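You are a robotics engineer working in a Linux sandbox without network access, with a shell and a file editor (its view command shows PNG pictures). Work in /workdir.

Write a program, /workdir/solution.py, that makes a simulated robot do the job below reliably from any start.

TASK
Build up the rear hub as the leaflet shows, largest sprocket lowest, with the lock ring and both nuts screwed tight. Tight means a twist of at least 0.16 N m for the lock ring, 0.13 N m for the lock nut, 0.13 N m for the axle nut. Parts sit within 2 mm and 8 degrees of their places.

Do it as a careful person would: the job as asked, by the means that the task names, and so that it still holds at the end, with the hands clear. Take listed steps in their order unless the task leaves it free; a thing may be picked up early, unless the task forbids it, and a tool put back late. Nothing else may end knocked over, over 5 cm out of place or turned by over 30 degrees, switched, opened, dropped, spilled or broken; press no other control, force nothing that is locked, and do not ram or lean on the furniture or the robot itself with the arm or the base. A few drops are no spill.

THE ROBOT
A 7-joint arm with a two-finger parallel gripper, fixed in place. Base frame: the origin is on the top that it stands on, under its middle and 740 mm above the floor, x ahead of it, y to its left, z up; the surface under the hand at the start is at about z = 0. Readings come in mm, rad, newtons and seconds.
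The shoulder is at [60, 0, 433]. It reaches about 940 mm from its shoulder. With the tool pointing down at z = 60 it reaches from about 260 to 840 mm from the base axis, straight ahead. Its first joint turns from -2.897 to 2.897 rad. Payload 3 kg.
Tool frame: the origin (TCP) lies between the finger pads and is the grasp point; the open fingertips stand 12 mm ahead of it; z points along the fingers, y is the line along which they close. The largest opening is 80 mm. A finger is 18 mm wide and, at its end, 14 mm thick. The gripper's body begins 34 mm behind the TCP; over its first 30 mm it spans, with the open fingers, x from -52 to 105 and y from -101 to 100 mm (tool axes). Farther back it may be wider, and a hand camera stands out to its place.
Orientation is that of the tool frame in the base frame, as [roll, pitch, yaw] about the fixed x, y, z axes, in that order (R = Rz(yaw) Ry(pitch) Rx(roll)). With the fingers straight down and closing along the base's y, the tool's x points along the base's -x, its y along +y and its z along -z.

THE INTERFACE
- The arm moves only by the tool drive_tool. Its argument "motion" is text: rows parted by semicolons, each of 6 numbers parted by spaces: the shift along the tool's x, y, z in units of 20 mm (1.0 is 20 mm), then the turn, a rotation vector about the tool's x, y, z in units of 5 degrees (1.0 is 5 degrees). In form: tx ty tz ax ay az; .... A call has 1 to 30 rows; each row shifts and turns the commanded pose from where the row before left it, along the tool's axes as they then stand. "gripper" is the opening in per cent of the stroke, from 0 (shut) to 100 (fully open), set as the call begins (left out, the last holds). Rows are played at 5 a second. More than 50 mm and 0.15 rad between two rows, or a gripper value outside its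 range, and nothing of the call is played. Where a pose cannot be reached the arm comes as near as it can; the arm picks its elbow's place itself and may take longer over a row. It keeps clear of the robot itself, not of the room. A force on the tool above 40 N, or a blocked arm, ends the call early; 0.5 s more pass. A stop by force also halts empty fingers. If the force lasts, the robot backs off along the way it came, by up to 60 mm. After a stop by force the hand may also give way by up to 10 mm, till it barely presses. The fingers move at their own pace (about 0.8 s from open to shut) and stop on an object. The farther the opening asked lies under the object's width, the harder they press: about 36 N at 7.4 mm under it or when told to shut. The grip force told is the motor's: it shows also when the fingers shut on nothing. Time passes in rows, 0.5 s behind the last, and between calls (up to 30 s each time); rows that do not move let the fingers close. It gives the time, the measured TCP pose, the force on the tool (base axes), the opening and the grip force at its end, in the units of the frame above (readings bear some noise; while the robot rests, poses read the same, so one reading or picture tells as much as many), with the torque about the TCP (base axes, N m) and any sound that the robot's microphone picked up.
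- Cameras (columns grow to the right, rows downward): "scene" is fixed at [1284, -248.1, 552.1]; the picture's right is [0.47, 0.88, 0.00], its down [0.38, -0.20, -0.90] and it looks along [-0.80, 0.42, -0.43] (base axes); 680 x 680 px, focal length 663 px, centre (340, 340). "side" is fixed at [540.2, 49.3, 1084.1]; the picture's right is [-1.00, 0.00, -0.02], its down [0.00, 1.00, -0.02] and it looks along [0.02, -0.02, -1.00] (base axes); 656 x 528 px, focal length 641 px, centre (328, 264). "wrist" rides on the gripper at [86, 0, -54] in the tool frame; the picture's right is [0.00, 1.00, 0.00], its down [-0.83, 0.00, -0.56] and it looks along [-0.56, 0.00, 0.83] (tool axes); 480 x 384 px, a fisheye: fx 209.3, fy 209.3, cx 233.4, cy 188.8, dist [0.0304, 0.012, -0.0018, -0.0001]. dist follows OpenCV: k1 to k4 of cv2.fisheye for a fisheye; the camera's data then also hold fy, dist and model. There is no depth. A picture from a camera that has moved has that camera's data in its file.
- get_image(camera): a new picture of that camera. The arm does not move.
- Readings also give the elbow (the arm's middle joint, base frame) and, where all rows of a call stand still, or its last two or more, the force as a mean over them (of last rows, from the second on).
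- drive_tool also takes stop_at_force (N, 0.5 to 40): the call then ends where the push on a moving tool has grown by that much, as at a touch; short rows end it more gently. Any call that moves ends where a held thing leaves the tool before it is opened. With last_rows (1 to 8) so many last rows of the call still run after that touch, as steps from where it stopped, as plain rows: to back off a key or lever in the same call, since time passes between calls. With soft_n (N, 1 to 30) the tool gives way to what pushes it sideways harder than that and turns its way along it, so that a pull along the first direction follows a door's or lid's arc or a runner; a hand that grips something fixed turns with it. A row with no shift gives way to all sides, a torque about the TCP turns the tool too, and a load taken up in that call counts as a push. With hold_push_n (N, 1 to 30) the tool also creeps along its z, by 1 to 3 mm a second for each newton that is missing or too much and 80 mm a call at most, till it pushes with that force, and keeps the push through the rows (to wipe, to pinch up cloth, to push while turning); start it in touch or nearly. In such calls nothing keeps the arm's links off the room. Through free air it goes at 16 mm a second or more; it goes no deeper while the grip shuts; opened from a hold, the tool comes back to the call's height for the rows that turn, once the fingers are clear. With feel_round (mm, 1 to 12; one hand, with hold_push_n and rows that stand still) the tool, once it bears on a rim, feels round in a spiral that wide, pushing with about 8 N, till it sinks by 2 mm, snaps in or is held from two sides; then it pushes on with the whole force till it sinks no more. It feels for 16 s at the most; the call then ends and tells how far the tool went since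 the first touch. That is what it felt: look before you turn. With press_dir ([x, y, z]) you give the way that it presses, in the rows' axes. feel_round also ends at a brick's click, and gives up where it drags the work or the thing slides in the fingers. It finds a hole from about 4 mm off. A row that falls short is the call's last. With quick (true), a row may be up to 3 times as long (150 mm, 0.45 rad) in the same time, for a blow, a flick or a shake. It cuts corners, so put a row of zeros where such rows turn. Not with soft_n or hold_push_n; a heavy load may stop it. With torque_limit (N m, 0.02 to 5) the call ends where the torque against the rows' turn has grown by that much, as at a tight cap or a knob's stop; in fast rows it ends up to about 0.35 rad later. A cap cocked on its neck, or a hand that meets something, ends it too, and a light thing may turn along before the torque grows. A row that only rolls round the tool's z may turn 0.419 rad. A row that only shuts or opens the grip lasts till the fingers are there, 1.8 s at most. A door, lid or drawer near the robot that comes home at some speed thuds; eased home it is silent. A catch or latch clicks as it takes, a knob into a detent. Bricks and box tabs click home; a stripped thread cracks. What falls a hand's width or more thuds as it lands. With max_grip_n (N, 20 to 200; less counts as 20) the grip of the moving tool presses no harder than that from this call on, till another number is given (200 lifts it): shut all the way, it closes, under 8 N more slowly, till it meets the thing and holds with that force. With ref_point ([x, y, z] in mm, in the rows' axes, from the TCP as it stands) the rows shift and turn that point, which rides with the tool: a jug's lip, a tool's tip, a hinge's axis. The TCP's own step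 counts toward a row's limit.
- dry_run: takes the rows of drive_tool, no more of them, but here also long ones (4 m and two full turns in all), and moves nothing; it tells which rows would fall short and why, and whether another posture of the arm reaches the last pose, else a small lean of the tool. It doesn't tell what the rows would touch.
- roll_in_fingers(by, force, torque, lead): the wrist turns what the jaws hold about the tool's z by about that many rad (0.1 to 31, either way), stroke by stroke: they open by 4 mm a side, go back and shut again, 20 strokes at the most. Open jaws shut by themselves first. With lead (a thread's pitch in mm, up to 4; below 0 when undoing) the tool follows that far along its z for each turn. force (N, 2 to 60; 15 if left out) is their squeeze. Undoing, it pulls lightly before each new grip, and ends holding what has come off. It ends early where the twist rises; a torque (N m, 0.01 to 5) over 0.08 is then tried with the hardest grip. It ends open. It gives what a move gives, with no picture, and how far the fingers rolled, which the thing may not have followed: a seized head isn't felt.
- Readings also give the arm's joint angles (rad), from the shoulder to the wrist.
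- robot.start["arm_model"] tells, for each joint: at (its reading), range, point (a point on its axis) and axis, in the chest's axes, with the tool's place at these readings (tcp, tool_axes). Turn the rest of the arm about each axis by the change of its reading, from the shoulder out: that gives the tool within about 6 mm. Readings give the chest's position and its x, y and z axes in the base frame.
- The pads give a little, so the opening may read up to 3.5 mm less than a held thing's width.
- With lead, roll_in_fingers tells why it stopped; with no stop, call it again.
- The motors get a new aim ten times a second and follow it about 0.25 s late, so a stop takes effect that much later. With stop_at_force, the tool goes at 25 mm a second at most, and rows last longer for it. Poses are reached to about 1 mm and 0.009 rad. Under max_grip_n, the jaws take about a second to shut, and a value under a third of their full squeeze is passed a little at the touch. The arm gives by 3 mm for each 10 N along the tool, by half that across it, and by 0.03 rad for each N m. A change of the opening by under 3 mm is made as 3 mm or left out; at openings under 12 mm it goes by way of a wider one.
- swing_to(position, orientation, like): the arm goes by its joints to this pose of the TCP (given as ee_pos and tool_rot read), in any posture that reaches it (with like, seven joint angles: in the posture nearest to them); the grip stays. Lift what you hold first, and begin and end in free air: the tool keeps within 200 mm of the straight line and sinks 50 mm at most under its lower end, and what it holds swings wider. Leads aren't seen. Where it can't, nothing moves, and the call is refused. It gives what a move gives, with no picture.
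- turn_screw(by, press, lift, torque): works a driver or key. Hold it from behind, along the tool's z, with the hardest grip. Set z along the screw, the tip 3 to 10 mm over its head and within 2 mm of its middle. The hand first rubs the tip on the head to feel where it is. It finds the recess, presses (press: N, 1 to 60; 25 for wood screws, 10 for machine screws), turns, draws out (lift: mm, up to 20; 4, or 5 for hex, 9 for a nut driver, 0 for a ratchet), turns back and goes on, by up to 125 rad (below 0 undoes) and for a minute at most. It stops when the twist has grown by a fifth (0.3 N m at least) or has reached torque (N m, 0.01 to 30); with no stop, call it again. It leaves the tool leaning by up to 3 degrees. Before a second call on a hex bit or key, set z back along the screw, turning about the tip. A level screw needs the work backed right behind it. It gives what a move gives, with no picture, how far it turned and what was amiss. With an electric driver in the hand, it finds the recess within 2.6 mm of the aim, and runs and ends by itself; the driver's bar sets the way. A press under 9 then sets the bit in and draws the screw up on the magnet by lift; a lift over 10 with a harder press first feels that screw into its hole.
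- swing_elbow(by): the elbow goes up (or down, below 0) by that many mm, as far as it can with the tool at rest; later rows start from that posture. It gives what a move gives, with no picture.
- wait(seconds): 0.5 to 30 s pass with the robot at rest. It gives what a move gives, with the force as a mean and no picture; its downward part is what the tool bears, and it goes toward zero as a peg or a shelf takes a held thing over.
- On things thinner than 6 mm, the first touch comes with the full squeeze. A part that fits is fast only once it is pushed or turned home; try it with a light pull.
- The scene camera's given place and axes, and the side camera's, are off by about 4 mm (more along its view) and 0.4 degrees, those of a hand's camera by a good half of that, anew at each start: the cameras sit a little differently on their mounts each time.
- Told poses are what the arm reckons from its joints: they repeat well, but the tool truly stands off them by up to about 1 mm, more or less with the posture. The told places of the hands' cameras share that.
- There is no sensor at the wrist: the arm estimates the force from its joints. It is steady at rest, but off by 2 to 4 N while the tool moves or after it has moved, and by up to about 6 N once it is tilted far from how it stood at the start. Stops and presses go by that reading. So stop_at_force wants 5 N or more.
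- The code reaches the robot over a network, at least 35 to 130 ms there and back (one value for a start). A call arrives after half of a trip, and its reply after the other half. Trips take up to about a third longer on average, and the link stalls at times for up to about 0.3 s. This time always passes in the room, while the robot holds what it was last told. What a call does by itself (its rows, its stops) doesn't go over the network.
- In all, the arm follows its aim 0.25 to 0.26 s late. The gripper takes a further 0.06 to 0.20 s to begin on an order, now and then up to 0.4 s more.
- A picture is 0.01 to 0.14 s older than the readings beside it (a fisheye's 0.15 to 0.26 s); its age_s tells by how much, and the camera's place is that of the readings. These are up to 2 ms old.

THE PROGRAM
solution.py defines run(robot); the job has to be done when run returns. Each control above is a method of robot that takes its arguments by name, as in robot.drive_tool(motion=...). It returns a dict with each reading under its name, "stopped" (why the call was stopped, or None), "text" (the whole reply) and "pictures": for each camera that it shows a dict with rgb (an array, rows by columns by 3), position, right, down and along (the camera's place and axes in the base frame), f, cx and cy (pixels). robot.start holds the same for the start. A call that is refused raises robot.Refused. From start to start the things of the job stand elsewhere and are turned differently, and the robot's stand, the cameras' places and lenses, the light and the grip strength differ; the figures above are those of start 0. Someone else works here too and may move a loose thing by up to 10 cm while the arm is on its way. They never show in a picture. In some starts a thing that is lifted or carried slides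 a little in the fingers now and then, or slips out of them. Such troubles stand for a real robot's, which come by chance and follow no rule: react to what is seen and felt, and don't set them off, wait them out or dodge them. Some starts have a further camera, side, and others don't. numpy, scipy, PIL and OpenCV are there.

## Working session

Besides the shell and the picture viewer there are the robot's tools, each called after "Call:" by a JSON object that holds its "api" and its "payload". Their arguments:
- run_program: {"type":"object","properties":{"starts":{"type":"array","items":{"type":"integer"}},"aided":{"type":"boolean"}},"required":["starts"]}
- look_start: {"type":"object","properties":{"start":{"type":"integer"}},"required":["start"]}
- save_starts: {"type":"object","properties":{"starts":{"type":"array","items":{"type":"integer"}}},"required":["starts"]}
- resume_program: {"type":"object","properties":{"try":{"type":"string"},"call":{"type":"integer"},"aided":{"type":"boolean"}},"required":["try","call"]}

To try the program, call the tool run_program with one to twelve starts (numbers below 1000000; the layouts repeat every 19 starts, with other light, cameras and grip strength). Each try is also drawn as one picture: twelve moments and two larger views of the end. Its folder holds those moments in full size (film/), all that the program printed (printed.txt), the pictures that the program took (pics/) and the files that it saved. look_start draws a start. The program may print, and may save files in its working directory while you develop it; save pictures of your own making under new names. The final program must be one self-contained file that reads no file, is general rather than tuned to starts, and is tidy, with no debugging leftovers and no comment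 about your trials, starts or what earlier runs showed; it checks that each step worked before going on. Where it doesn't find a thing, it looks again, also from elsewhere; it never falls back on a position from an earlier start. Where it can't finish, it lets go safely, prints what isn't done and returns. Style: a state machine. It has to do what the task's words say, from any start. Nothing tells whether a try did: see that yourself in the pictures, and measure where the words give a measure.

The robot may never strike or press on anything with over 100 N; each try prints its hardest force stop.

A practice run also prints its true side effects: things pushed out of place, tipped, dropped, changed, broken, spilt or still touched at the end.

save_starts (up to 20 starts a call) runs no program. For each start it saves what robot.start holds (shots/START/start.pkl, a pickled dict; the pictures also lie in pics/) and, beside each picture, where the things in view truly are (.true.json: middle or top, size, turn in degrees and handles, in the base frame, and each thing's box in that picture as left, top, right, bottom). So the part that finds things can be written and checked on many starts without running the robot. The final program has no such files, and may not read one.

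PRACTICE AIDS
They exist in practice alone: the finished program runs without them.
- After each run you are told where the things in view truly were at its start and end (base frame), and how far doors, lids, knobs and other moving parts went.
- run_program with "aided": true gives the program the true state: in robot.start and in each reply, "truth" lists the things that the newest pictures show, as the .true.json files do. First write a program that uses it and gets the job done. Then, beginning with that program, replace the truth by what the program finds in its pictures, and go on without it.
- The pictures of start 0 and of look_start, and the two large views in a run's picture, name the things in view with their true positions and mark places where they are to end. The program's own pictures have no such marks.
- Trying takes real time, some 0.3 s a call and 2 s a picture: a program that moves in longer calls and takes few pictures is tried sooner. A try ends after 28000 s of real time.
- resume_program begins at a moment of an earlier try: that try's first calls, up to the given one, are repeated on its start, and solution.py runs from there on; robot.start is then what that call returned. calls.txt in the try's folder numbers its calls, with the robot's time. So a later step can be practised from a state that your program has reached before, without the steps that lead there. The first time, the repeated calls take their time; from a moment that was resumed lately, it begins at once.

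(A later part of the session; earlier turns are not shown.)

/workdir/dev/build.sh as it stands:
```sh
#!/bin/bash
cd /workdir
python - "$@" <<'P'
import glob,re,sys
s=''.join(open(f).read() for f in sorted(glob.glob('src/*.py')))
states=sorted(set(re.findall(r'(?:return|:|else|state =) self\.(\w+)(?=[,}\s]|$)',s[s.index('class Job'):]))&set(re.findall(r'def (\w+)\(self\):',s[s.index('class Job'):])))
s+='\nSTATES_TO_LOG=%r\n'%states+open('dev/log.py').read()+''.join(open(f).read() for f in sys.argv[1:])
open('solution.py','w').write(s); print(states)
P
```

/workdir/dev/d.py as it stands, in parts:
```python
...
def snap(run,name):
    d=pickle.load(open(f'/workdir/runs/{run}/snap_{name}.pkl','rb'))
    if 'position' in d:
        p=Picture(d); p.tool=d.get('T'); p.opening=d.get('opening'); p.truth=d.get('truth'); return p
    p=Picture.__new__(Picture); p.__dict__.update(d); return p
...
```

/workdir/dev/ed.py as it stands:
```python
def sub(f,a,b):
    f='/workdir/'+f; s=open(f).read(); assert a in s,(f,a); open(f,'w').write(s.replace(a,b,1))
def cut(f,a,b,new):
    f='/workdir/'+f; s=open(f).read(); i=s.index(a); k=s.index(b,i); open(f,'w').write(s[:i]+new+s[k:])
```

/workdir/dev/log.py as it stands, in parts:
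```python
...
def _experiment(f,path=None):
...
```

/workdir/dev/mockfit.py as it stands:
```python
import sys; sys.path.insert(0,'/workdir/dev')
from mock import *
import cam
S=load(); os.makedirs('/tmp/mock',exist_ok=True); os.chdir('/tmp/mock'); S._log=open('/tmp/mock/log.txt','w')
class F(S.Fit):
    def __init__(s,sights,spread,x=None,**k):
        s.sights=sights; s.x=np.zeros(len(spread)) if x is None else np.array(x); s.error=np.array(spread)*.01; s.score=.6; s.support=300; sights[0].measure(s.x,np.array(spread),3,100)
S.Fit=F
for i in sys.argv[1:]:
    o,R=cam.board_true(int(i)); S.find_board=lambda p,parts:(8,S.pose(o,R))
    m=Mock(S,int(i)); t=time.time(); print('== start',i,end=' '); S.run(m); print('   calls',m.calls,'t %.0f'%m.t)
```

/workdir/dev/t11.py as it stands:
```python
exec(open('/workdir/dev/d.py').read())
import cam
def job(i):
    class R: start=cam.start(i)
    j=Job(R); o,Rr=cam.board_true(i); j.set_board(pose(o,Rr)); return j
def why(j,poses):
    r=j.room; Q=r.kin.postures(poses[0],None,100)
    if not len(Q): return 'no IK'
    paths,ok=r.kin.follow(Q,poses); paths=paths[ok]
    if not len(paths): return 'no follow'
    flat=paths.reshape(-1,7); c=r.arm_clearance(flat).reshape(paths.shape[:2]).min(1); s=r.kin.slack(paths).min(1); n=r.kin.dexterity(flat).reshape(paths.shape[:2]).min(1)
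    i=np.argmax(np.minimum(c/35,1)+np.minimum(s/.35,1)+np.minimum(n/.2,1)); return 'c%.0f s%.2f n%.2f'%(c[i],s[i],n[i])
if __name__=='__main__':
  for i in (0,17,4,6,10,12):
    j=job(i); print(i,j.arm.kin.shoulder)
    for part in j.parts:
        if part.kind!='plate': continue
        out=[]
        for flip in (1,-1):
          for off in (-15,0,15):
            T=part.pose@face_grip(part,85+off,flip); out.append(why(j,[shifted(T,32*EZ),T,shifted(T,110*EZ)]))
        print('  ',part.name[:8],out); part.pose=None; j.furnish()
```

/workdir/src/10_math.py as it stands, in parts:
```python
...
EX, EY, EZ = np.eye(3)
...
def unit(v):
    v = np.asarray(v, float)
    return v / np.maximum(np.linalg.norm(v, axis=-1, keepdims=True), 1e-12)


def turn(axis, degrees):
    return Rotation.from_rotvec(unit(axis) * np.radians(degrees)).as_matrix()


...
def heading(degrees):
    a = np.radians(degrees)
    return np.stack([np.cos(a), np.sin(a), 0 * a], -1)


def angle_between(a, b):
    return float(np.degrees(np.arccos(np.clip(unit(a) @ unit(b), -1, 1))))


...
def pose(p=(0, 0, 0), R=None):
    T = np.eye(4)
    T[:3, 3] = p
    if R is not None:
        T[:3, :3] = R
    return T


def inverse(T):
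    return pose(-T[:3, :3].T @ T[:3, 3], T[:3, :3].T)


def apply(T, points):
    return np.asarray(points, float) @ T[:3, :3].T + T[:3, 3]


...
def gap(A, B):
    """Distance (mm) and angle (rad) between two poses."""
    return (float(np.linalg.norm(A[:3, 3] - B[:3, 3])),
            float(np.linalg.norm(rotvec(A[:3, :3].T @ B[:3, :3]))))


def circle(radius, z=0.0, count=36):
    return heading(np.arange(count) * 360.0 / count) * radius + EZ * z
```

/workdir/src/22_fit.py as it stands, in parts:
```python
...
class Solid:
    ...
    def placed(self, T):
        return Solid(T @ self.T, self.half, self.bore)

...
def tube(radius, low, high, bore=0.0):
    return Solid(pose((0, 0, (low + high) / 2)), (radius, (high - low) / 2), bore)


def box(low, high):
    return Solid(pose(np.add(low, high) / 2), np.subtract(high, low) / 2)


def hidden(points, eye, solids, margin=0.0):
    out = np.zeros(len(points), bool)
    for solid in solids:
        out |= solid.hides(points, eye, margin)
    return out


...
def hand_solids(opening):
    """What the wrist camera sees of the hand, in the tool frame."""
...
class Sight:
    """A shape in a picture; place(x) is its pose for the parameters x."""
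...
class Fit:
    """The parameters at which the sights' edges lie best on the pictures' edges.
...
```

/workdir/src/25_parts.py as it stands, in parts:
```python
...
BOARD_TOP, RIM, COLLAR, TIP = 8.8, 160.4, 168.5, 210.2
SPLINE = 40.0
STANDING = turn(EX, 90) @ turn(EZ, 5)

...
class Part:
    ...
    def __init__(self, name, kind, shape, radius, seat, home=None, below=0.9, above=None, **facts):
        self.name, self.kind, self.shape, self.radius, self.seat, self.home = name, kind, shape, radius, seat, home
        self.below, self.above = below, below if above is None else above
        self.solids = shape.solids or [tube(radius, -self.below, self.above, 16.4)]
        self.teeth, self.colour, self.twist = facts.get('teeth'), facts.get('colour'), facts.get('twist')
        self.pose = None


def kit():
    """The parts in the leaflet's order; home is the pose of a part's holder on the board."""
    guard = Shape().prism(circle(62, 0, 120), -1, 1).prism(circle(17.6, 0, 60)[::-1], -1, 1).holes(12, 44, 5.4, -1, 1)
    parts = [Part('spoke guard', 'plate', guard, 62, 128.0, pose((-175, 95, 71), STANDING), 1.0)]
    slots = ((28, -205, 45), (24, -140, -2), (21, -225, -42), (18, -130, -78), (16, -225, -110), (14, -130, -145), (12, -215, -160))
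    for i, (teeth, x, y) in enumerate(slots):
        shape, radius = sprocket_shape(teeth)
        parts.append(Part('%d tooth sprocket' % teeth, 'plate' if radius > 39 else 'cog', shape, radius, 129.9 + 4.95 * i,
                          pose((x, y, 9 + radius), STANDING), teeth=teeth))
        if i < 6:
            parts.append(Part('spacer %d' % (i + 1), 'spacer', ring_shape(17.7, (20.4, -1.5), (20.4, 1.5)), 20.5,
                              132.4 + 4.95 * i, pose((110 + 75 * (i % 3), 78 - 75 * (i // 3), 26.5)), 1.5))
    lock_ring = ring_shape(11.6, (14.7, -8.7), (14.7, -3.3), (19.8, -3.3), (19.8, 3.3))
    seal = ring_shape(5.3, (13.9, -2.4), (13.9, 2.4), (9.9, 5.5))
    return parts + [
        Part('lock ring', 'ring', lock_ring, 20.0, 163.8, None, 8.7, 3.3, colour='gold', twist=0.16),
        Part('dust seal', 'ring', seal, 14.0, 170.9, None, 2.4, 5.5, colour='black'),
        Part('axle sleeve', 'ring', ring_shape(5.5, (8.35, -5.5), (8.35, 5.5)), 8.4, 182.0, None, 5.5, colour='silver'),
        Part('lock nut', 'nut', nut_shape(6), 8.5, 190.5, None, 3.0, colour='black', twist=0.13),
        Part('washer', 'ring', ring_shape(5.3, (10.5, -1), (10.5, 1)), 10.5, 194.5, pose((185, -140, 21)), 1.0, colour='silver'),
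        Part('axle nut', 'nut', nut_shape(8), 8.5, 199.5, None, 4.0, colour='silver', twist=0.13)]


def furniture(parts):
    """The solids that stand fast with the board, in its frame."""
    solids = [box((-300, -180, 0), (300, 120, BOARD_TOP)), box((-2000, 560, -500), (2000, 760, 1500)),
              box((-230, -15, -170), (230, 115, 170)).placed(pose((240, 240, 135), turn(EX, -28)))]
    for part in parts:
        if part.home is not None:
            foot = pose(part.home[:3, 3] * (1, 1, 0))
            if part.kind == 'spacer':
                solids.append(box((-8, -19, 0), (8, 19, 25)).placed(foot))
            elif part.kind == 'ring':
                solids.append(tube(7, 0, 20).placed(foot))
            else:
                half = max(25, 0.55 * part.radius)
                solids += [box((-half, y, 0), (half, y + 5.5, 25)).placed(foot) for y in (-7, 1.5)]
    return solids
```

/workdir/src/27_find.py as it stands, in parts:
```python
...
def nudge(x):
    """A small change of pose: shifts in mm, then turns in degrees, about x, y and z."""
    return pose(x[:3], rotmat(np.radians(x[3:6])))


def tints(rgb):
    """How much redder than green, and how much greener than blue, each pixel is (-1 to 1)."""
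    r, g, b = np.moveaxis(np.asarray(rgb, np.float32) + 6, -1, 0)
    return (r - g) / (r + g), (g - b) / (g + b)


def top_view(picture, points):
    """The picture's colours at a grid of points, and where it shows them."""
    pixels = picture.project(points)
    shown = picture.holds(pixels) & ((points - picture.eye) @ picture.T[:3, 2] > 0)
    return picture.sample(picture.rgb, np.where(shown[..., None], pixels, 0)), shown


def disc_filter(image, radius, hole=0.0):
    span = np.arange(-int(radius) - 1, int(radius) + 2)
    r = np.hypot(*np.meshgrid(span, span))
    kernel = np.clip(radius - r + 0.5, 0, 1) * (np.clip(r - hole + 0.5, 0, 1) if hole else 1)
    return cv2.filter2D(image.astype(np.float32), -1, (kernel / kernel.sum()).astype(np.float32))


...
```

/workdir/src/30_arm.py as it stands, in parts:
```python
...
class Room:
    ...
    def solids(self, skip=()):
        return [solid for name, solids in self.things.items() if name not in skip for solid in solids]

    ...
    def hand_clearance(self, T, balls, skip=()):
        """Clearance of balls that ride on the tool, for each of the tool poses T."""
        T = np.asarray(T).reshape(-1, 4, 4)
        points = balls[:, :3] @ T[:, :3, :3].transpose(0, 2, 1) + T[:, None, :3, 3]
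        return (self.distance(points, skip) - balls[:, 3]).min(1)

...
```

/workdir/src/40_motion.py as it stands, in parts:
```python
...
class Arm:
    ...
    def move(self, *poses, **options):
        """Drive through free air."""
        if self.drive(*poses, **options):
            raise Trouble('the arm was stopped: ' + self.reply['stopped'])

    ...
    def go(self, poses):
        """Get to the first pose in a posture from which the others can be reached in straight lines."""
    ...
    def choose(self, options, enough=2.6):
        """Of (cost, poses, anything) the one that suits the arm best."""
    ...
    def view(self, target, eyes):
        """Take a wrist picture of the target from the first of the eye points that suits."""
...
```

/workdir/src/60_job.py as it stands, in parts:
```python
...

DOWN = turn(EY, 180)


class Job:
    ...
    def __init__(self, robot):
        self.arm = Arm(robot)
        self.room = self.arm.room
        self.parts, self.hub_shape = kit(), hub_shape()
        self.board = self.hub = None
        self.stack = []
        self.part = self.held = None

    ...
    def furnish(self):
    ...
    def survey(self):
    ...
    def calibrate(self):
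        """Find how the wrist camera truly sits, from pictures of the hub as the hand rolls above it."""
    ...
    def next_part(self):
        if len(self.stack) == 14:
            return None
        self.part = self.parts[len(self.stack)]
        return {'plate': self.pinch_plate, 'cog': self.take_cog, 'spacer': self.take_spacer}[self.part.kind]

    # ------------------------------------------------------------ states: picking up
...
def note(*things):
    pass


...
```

View /workdir/v/m.png

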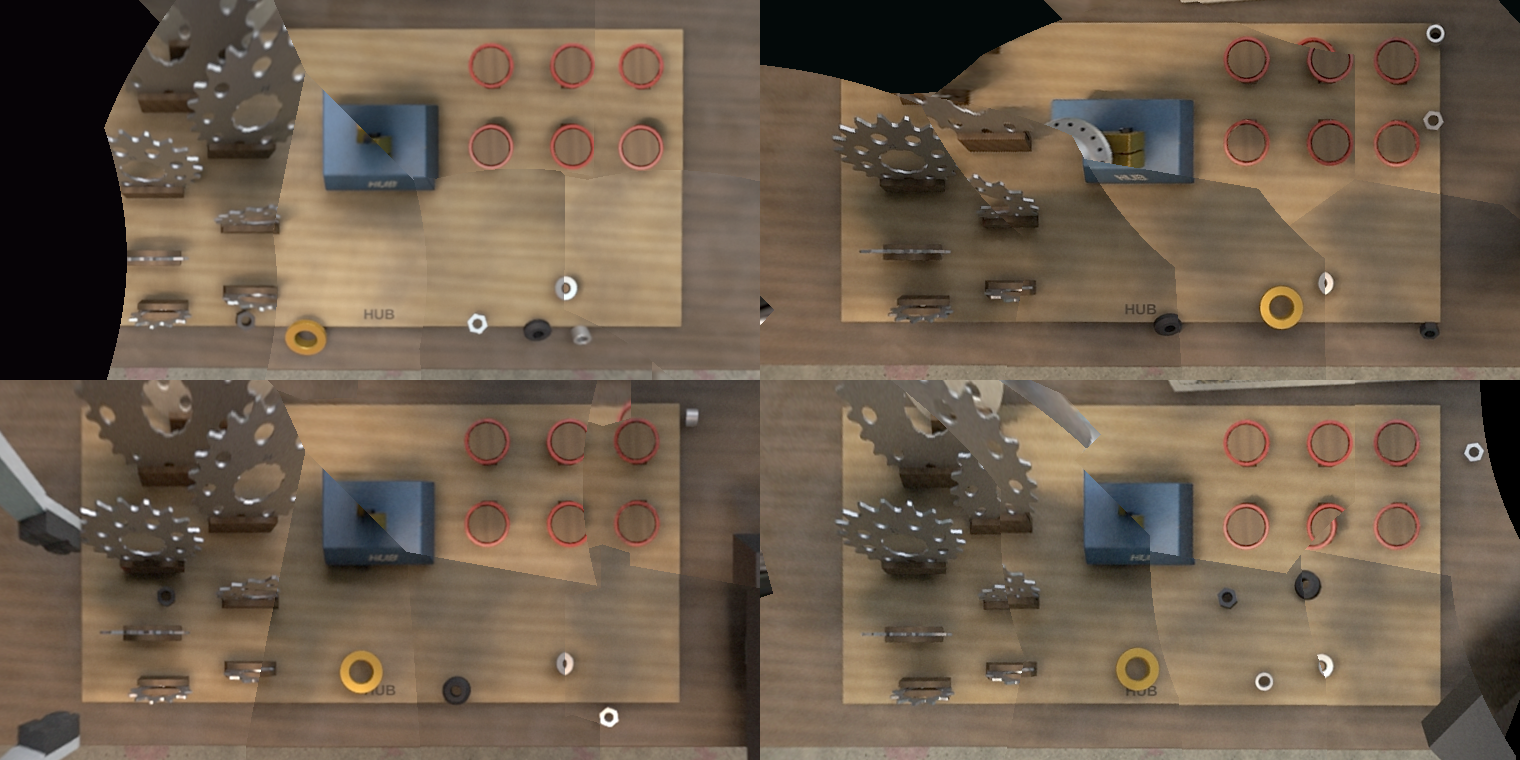

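```bash
cd /workdir && cat >> src/27_find.py <<'E'


def find_spots(picture, board, middle, looks, blockers):
    """Small things on the bench round a point of the board: for each look, (score, point)s."""
    span = np.arange(-200.0, 200.0)
    grid = apply(board, np.stack(np.meshgrid(span + middle[0], span + middle[1], [11.0]), -1)[:, :, 0])
    rgb, shown = top_view(picture, grid)
    rgb = cv2.GaussianBlur(rgb, (0, 0), 0.8)
    ground = cv2.medianBlur(rgb, 61)
    redder, greener = np.subtract(tints(rgb), tints(ground))
    lighter = np.log((rgb.sum(2) + 20.0) / (ground.sum(2) + 20.0))
    greyer = np.hypot(*tints(ground)) - np.hypot(*tints(rgb))
    evidence = {
        'gold': np.clip((greener - 0.05) / 0.15, 0, 1),
        'red': np.clip((redder - greener - 0.05) / 0.15, 0, 1),
        'black': np.clip(-lighter / 0.7 - 0.15 + np.clip(greyer / 0.25, -0.5, 0.4), 0, 1),
        'silver': np.clip(np.maximum(lighter, 0) / 0.6 + greyer / 0.12 - 0.15, 0, 1) * np.clip(lighter / 0.4 + 2.2, 0, 1)}
    steep = np.clip(unit(picture.eye - grid)[..., 2] / 0.8, 0, 1) * shown
    spots = {}
    for colour, radius in looks:
        image = evidence[colour]
        score = steep * (disc_filter(image, radius, 0.55 * radius) - 1.5 * disc_filter(image, 1.25 * radius + 9, 1.25 * radius + 3))
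        peaks = (score == ndimage.maximum_filter(score, int(2 * radius))) & (score > 0.1)
        points, score = grid[peaks], score[peaks]
        free = ~hidden(points, picture.eye, blockers, 1.0)
        spots[colour, radius] = list(zip(score[free], points[free]))
    return spots
E
cat > dev/t17.py <<'E'
exec(open('/workdir/dev/t11.py').read().split("if __name__")[0])
import time
looks=[('gold',19),('black',13),('black',9),('silver',9)]
for i in (0,4,6,10):
    j=job(i); B=j.board; allsp={l:[] for l in looks}; t=time.time()
    for k,m in enumerate([(-190,-110),(-40,-140),(110,-130),(260,-130),(290,40),(140,40)]):
        p=snap(f'009_start{i}',f's{k}')
        bl=j.room.things['board'][1:]+j.room.solids(('table','board'))+[s.placed(p.tool) for s in hand_solids(p.opening)]
        for l,s in find_spots(p,B,m,looks,bl).items(): allsp[l]+=s
    print(i,time.time()-t)
    for l,s in allsp.items():
        out=[]
        for sc,pt in sorted(s,key=lambda a:-a[0]):
            q=apply(inverse(B),pt)[:2]
            if all(np.linalg.norm(q-o[1])>15 for o in out): out.append((sc,q))
        print('  ',l,' '.join('%.2f(%d,%d)'%(a,*b) for a,b in out[:6]))
E
python dev/t17.py
```

```text
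0 1.1976025104522705
   ('gold', 19) 0.87(-73,-192) 0.17(70,-13) 0.14(-213,27) 0.13(55,-57) 0.11(8,-62)
   ('black', 13) 0.81(157,-185) 0.57(251,-15) 0.52(125,9) 0.46(199,11) 0.40(119,-9) 0.38(123,75)
   ('black', 9) 0.90(156,-184) 0.57(127,13) 0.54(202,17) 0.54(122,-13) 0.43(130,77) 0.42(-135,-173)
   ('silver', 9) 1.00(98,-178) 0.84(202,-190) 0.67(-95,-168) 0.61(-265,-233) 0.61(307,-234) 0.57(-102,-204)
4 1.3115808963775635
   ('gold', 19) 0.98(141,-161) 0.24(-233,28) 0.24(66,7) 0.22(-3,63) 0.17(-77,-5) 0.17(-50,-153)
   ('black', 13) 0.79(28,-179) 0.45(285,-187) 0.42(123,85) 0.41(118,-2) 0.28(141,-147) 0.27(116,134)
   ('black', 9) 0.83(28,-180) 0.79(289,-186) 0.60(141,-161) 0.48(124,82) 0.35(203,12) 0.35(249,66)
   ('silver', 9) 0.96(296,111) 0.84(300,25) 0.45(46,150) 0.43(252,-166) 0.40(-45,-147) 0.37(272,48)
6 1.4055898189544678
   ('gold', 19) 0.97(-20,-147) 0.18(97,69) 0.17(-75,57) 0.16(174,68) 0.14(95,8) 0.13(94,-291)
   ('black', 13) 0.93(77,-166) 0.40(-212,-71) 0.33(-43,-46) 0.29(-28,-160) 0.26(239,2) 0.22(-23,-145)
   ('black', 9) 0.84(77,-165) 0.81(-212,-73) 0.58(-27,-146) 0.50(195,-8) 0.47(-44,-46) 0.44(199,19)
   ('silver', 9) 1.00(229,-192) 0.64(312,108) 0.56(194,36) 0.50(-214,-71) 0.48(-131,27) 0.47(204,-31)
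10 1.324950933456421
   ('gold', 19) 0.87(-7,-144) 0.16(-73,30) 0.14(-6,-121) 0.13(99,-95) 0.11(-12,61)
   ('black', 13) 1.00(167,-61) 0.57(84,-74) 0.54(263,131) 0.47(120,10) 0.42(233,130) 0.36(185,129)
   ('black', 9) 0.89(88,-75) 0.79(167,-61) 0.75(-3,-144) 0.55(121,-155) 0.47(122,3) 0.44(267,132)
   ('silver', 9) 0.97(334,72) 0.97(124,-156) 0.83(84,-80) 0.65(13,-117) 0.65(218,-233) 0.61(-4,-145)
```

```bash
cd /workdir && python - <<'E'
exec(open('dev/ed.py').read())
sub('src/25_parts.py',"""                solids.append(box((-8, -19, 0), (8, 19, 25)).placed(foot))""","""                solids += [box((-8, -19, 0), (8, 19, 25)).placed(foot), tube(17, 20, 27).placed(foot)]""")
sub('src/25_parts.py',"""        self.pose = None
""","""        self.look = (self.colour, int(round(radius + 0.4)))
        self.pose, self.phase = None, 0.0
""")
sub('src/25_parts.py',"8.4, 182.0, None, 5.5","8.35, 182.0, None, 5.5")
sub('src/60_job.py',"""        if len(self.stack) == 14:
            return None
        self.part = self.parts[len(self.stack)]
        return {'plate': self.pinch_plate, 'cog': self.take_cog, 'spacer': self.take_spacer}[self.part.kind]
""","""        if len(self.stack) == len(self.parts):
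            return None
        self.part = self.parts[len(self.stack)]
        return self.fetch

    def fetch(self):
        part = self.part
        if part.pose is None:
            return self.search
        if part.kind in ('ring', 'nut'):
            return self.take_upright if part.pose[2, 2] > 0.995 else self.stand_up
        return {'plate': self.pinch_plate, 'cog': self.take_cog, 'spacer': self.take_spacer}[part.kind]

    # ------------------------------------------------------------ states: finding a loose part

    def scan(self, places):
        \"\"\"Look down on these places of the board and note the small things there.\"\"\"
        looks, found = {part.look for part in self.parts if part.colour}, []
        for x, y in places:
            target = apply(self.board, (x, y, 0))
            try:
                picture = self.arm.view(target, apply(self.board, [(x, y, 200), (x, y - 40, 240), (0.7 * x, y - 40, 290)]))
            except Trouble:
                continue
            solids = self.room.things['board'][1:] + self.room.solids(('table', 'board'))
            solids += [solid.placed(picture.tool) for solid in hand_solids(picture.opening)]
            found.append(find_spots(picture, self.board, (x, y), looks, solids))
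        for look in looks:
            spots = sorted((spot for spots in found for spot in spots[look]), key=lambda spot: -spot[0])
            self.spots[look] = []
            for score, point in spots:
                if all(np.linalg.norm(point - other) > 15 for _, other in self.spots[look]):
                    self.spots[look].append((score, point))
            note('spots', look, [(round(float(s), 2), *apply(inverse(self.board), p)[:2].astype(int).tolist()) for s, p in self.spots[look][:5]])

    def close_ups(self, point):
        \"\"\"Pictures of a point on the bench from two sides.\"\"\"
        arm, options = self.arm, []
        balls, solids = arm.balls(), self.room.solids(('table', self.part.name))
        for height in (48, 80, 130):
            hovers = np.array([pose(point + height * EZ, turn(EZ, yaw) @ DOWN) for yaw in range(0, 360, 20)])
            free = self.room.hand_clearance(hovers, balls) > 8
            blind = [hidden(point + circle(6, 4, 6), (T @ arm.mount)[:3, 3], solids).mean() for T in hovers]
            for first, span in itertools.product(range(18), (-6, 6, -4, 4, -2, 2)):
                way = (first + np.arange(0, span + np.sign(span), np.sign(span))) % 18
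                if free[way].all():
                    cost = height / 100 + (6 - abs(span)) / 8 + blind[way[0]] + blind[way[-1]]
                    options.append((cost + 0.1 * gap(hovers[first], arm.T)[1], list(hovers[way[[0, -1]]])))
        poses = arm.choose(options, 2.3)[1]
        arm.go(poses)
        pictures = [arm.look()]
        arm.move(poses[1], spin=0.41, rest=1)
        return pictures + [arm.look()]

    def resting(self, part, point, R):
        \"\"\"The pose in which the part, turned so, rests on the board or the table at this point.\"\"\"
        edges = apply(inverse(self.board), point * (1, 1, 0) + part.shape.sharp[:, 0] @ R.T)
        on_board = (np.abs(edges[:, :2] - (0, -30)) < (300, 150)).all(1)
        return pose((*point[:2], (BOARD_TOP * on_board - edges[:, 2]).max()), R)

    def recognise(self, part, point, pictures):
        \"\"\"(score, pose) of the part, if it were the thing at this point.\"\"\"
        blockers = [self.blockers(picture, part.name) for picture in pictures]

        def fit_from(T, spread, **options):
            fit = Fit([Sight(picture, part.shape, lambda x: T @ nudge(x), solids) for picture, solids in zip(pictures, blockers)],
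                      spread, most=250, **options)
            return fit.score, T @ nudge(fit.x), fit

        spins = [turn(EZ, a) for a in ((0, 20, 40) if part.kind == 'nut' else (0,))]
        spin = 8 if part.kind == 'nut' else 0.01
        flat = max((fit_from(self.resting(part, point, S), (3, 3, 0.7, 0.01, 0.01, spin)) for S in spins), key=lambda r: r[0])
        leans = [turn(self.board[:3, :3] @ heading(a), tilt) for a in range(0, 360, 45) for tilt in (20, 40, 90)]
        others = [fit_from(self.resting(part, point, R @ S), (2.5, 2.5, 2.5, 8, 8, 1.5 * spin), search=500, rounds=1)
                  for R in leans for S in spins[::2]]
        others = sorted(others, key=lambda r: -r[0])[:4]
        other = max((fit_from(T, (1, 1, 1, 4, 4, spin), search=500) for _, T, _ in others), key=lambda r: r[0])
        note('flat', flat[2], apply(inverse(self.board), flat[1][:3, 3]))
        note('other', other[2], apply(inverse(self.board), other[1][:3, 3]), 'tilt', angle_between(other[1][:3, 2], EZ))
        best = flat if other[0] < flat[0] + 0.03 or abs(other[1][2, 2]) > 0.99 else other
        return best[:2]

    def search(self):
        part = self.part
        if not self.spots.get(part.look):
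            self.scan(BENCH)
        score, point = self.spots[part.look].pop(0)
        score, found = self.recognise(part, point, self.close_ups(point))
        if score < 0.4:
            return self.search
        part.pose = found
        self.furnish()
        for look, spots in self.spots.items():
            self.spots[look] = [spot for spot in spots if np.linalg.norm(spot[1][:2] - found[:2, 3]) > part.radius + 5]
        return self.fetch
""")
sub('src/60_job.py',"DOWN = turn(EY, 180)\n","DOWN = turn(EY, 180)\nBENCH = ((-220, 40), (-220, -140), (-50, -150), (110, -150), (280, -140), (290, 50), (130, 50))\n")
sub('src/60_job.py',"        self.stack = []\n","        self.stack, self.spots = [], {}\n")
E
cat > dev/x2.py <<'E'
def x2(j):
    j.survey(); j.calibrate()
    j.part=j.parts[14]
    j.scan(BENCH)
    taken=[]
    for k in (14,15,17,16,19):
        part=j.part=j.parts[k]
        spots=[p for s,p in j.spots[part.look] if all(np.linalg.norm(p-q)>r for q,r in taken)]
        if not spots: continue
        p=spots[0]; taken.append((p,part.radius+6))
        note('SPOT',part.name,p,apply(inverse(j.board),p))
        try:
            pics=j.close_ups(p)
            pickle.dump((k,p,[q.n for q in pics]),open('spot_%d.pkl'%k,'wb'))
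        except Trouble as e: note('FAILED',e)
    part=j.part=j.parts[18]; pics=j.close_ups(part.pose[:3,3]); pickle.dump((18,part.pose[:3,3],[q.n for q in pics]),open('spot_18.pkl','wb'))
run=_experiment(x2)
E
dev/build.sh dev/x2.py && timeout 500 python dev/mockfit.py 0 2>&1 | tail -5; tail -20 /tmp/mock/log.txt | cut -c1-200
```

```text
['calibrate', 'check_seat', 'fetch', 'next_part', 'pinch_plate', 'press_down', 'search', 'survey', 'take_cog', 'take_spacer', 'thread_plate', 'thread_ring']
== start 0    calls 50 t 89
  46.5 c36 spots ('black', 14) [(0.36, -275, -294), (0.36, -275, -114), (0.36, -105, -304), (0.36, 235, -104), (0.36, 225, -294)] 
  46.5 c36 spots ('gold', 20) [(0.15, 109, -275), (0.15, 119, -85), (0.15, -221, -285), (0.15, -41, -85), (0.15, -61, -285)] 
  46.5 c36 spots ('silver', 9) [(0.68, -353, -60), (0.68, -3, 130), (0.68, -353, 120), (0.68, -23, -70), (0.68, 147, -60)] 
  46.5 c36 spots ('black', 9) [(0.5, -279, -115), (0.5, -109, -305), (0.5, -279, -295), (0.5, 231, -105), (0.5, 221, -295)] 
  46.5 c36 SPOT lock ring [ 629. -200.   11.] [ 109. -275.   11.] 
  48.5 c38   pic 13 wrist  
  50.5 c40   pic 14 wrist  
  50.5 c40 SPOT dust seal [ 245. -219.   11.] [-275. -294.   11.] 
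  55.5 c44   pic 15 wrist TRUE-guess [ 158.  -185.  -159.9] z 11 yaw -9 (guess 0.0) tilt 33 
  57.5 c46   pic 16 wrist TRUE-guess [ 158.  -185.  -159.9] z 11 yaw -9 (guess 0.0) tilt 33 
  57.5 c46 SPOT lock nut [241. -40.  11.] [-279. -115.   11.] 
  64.6 c51   pic 17 wrist  
  65.8 c53   pic 18 wrist  
  65.8 c53 SPOT axle sleeve [167.  15.  11.] [-353.  -60.   11.] 
  65.8 c53 FAILED out of reach 
  65.8 c53 SPOT axle nut [517. 205.  11.] [ -3. 130.  11.] 
  78.4 c61   pic 19 wrist  
  79.6 c63   pic 20 wrist  
  87.3 c70   pic 21 wrist  
  89.3 c72   pic 22 wrist  
```

```bash
cd /workdir && python - <<'E'
exec(open('dev/ed.py').read())
sub('src/27_find.py',"& (score > 0.1)\n","& (score > 0.1) & (span + middle[1] > TABLE_EDGE)[:, None]\n")
sub('src/25_parts.py',"SPLINE = 40.0\n","SPLINE, TABLE_EDGE = 40.0, -230\n")
E
dev/build.sh dev/x2.py
```

```text
['calibrate', 'check_seat', 'fetch', 'next_part', 'pinch_plate', 'press_down', 'search', 'survey', 'take_cog', 'take_spacer', 'thread_plate', 'thread_ring']
```

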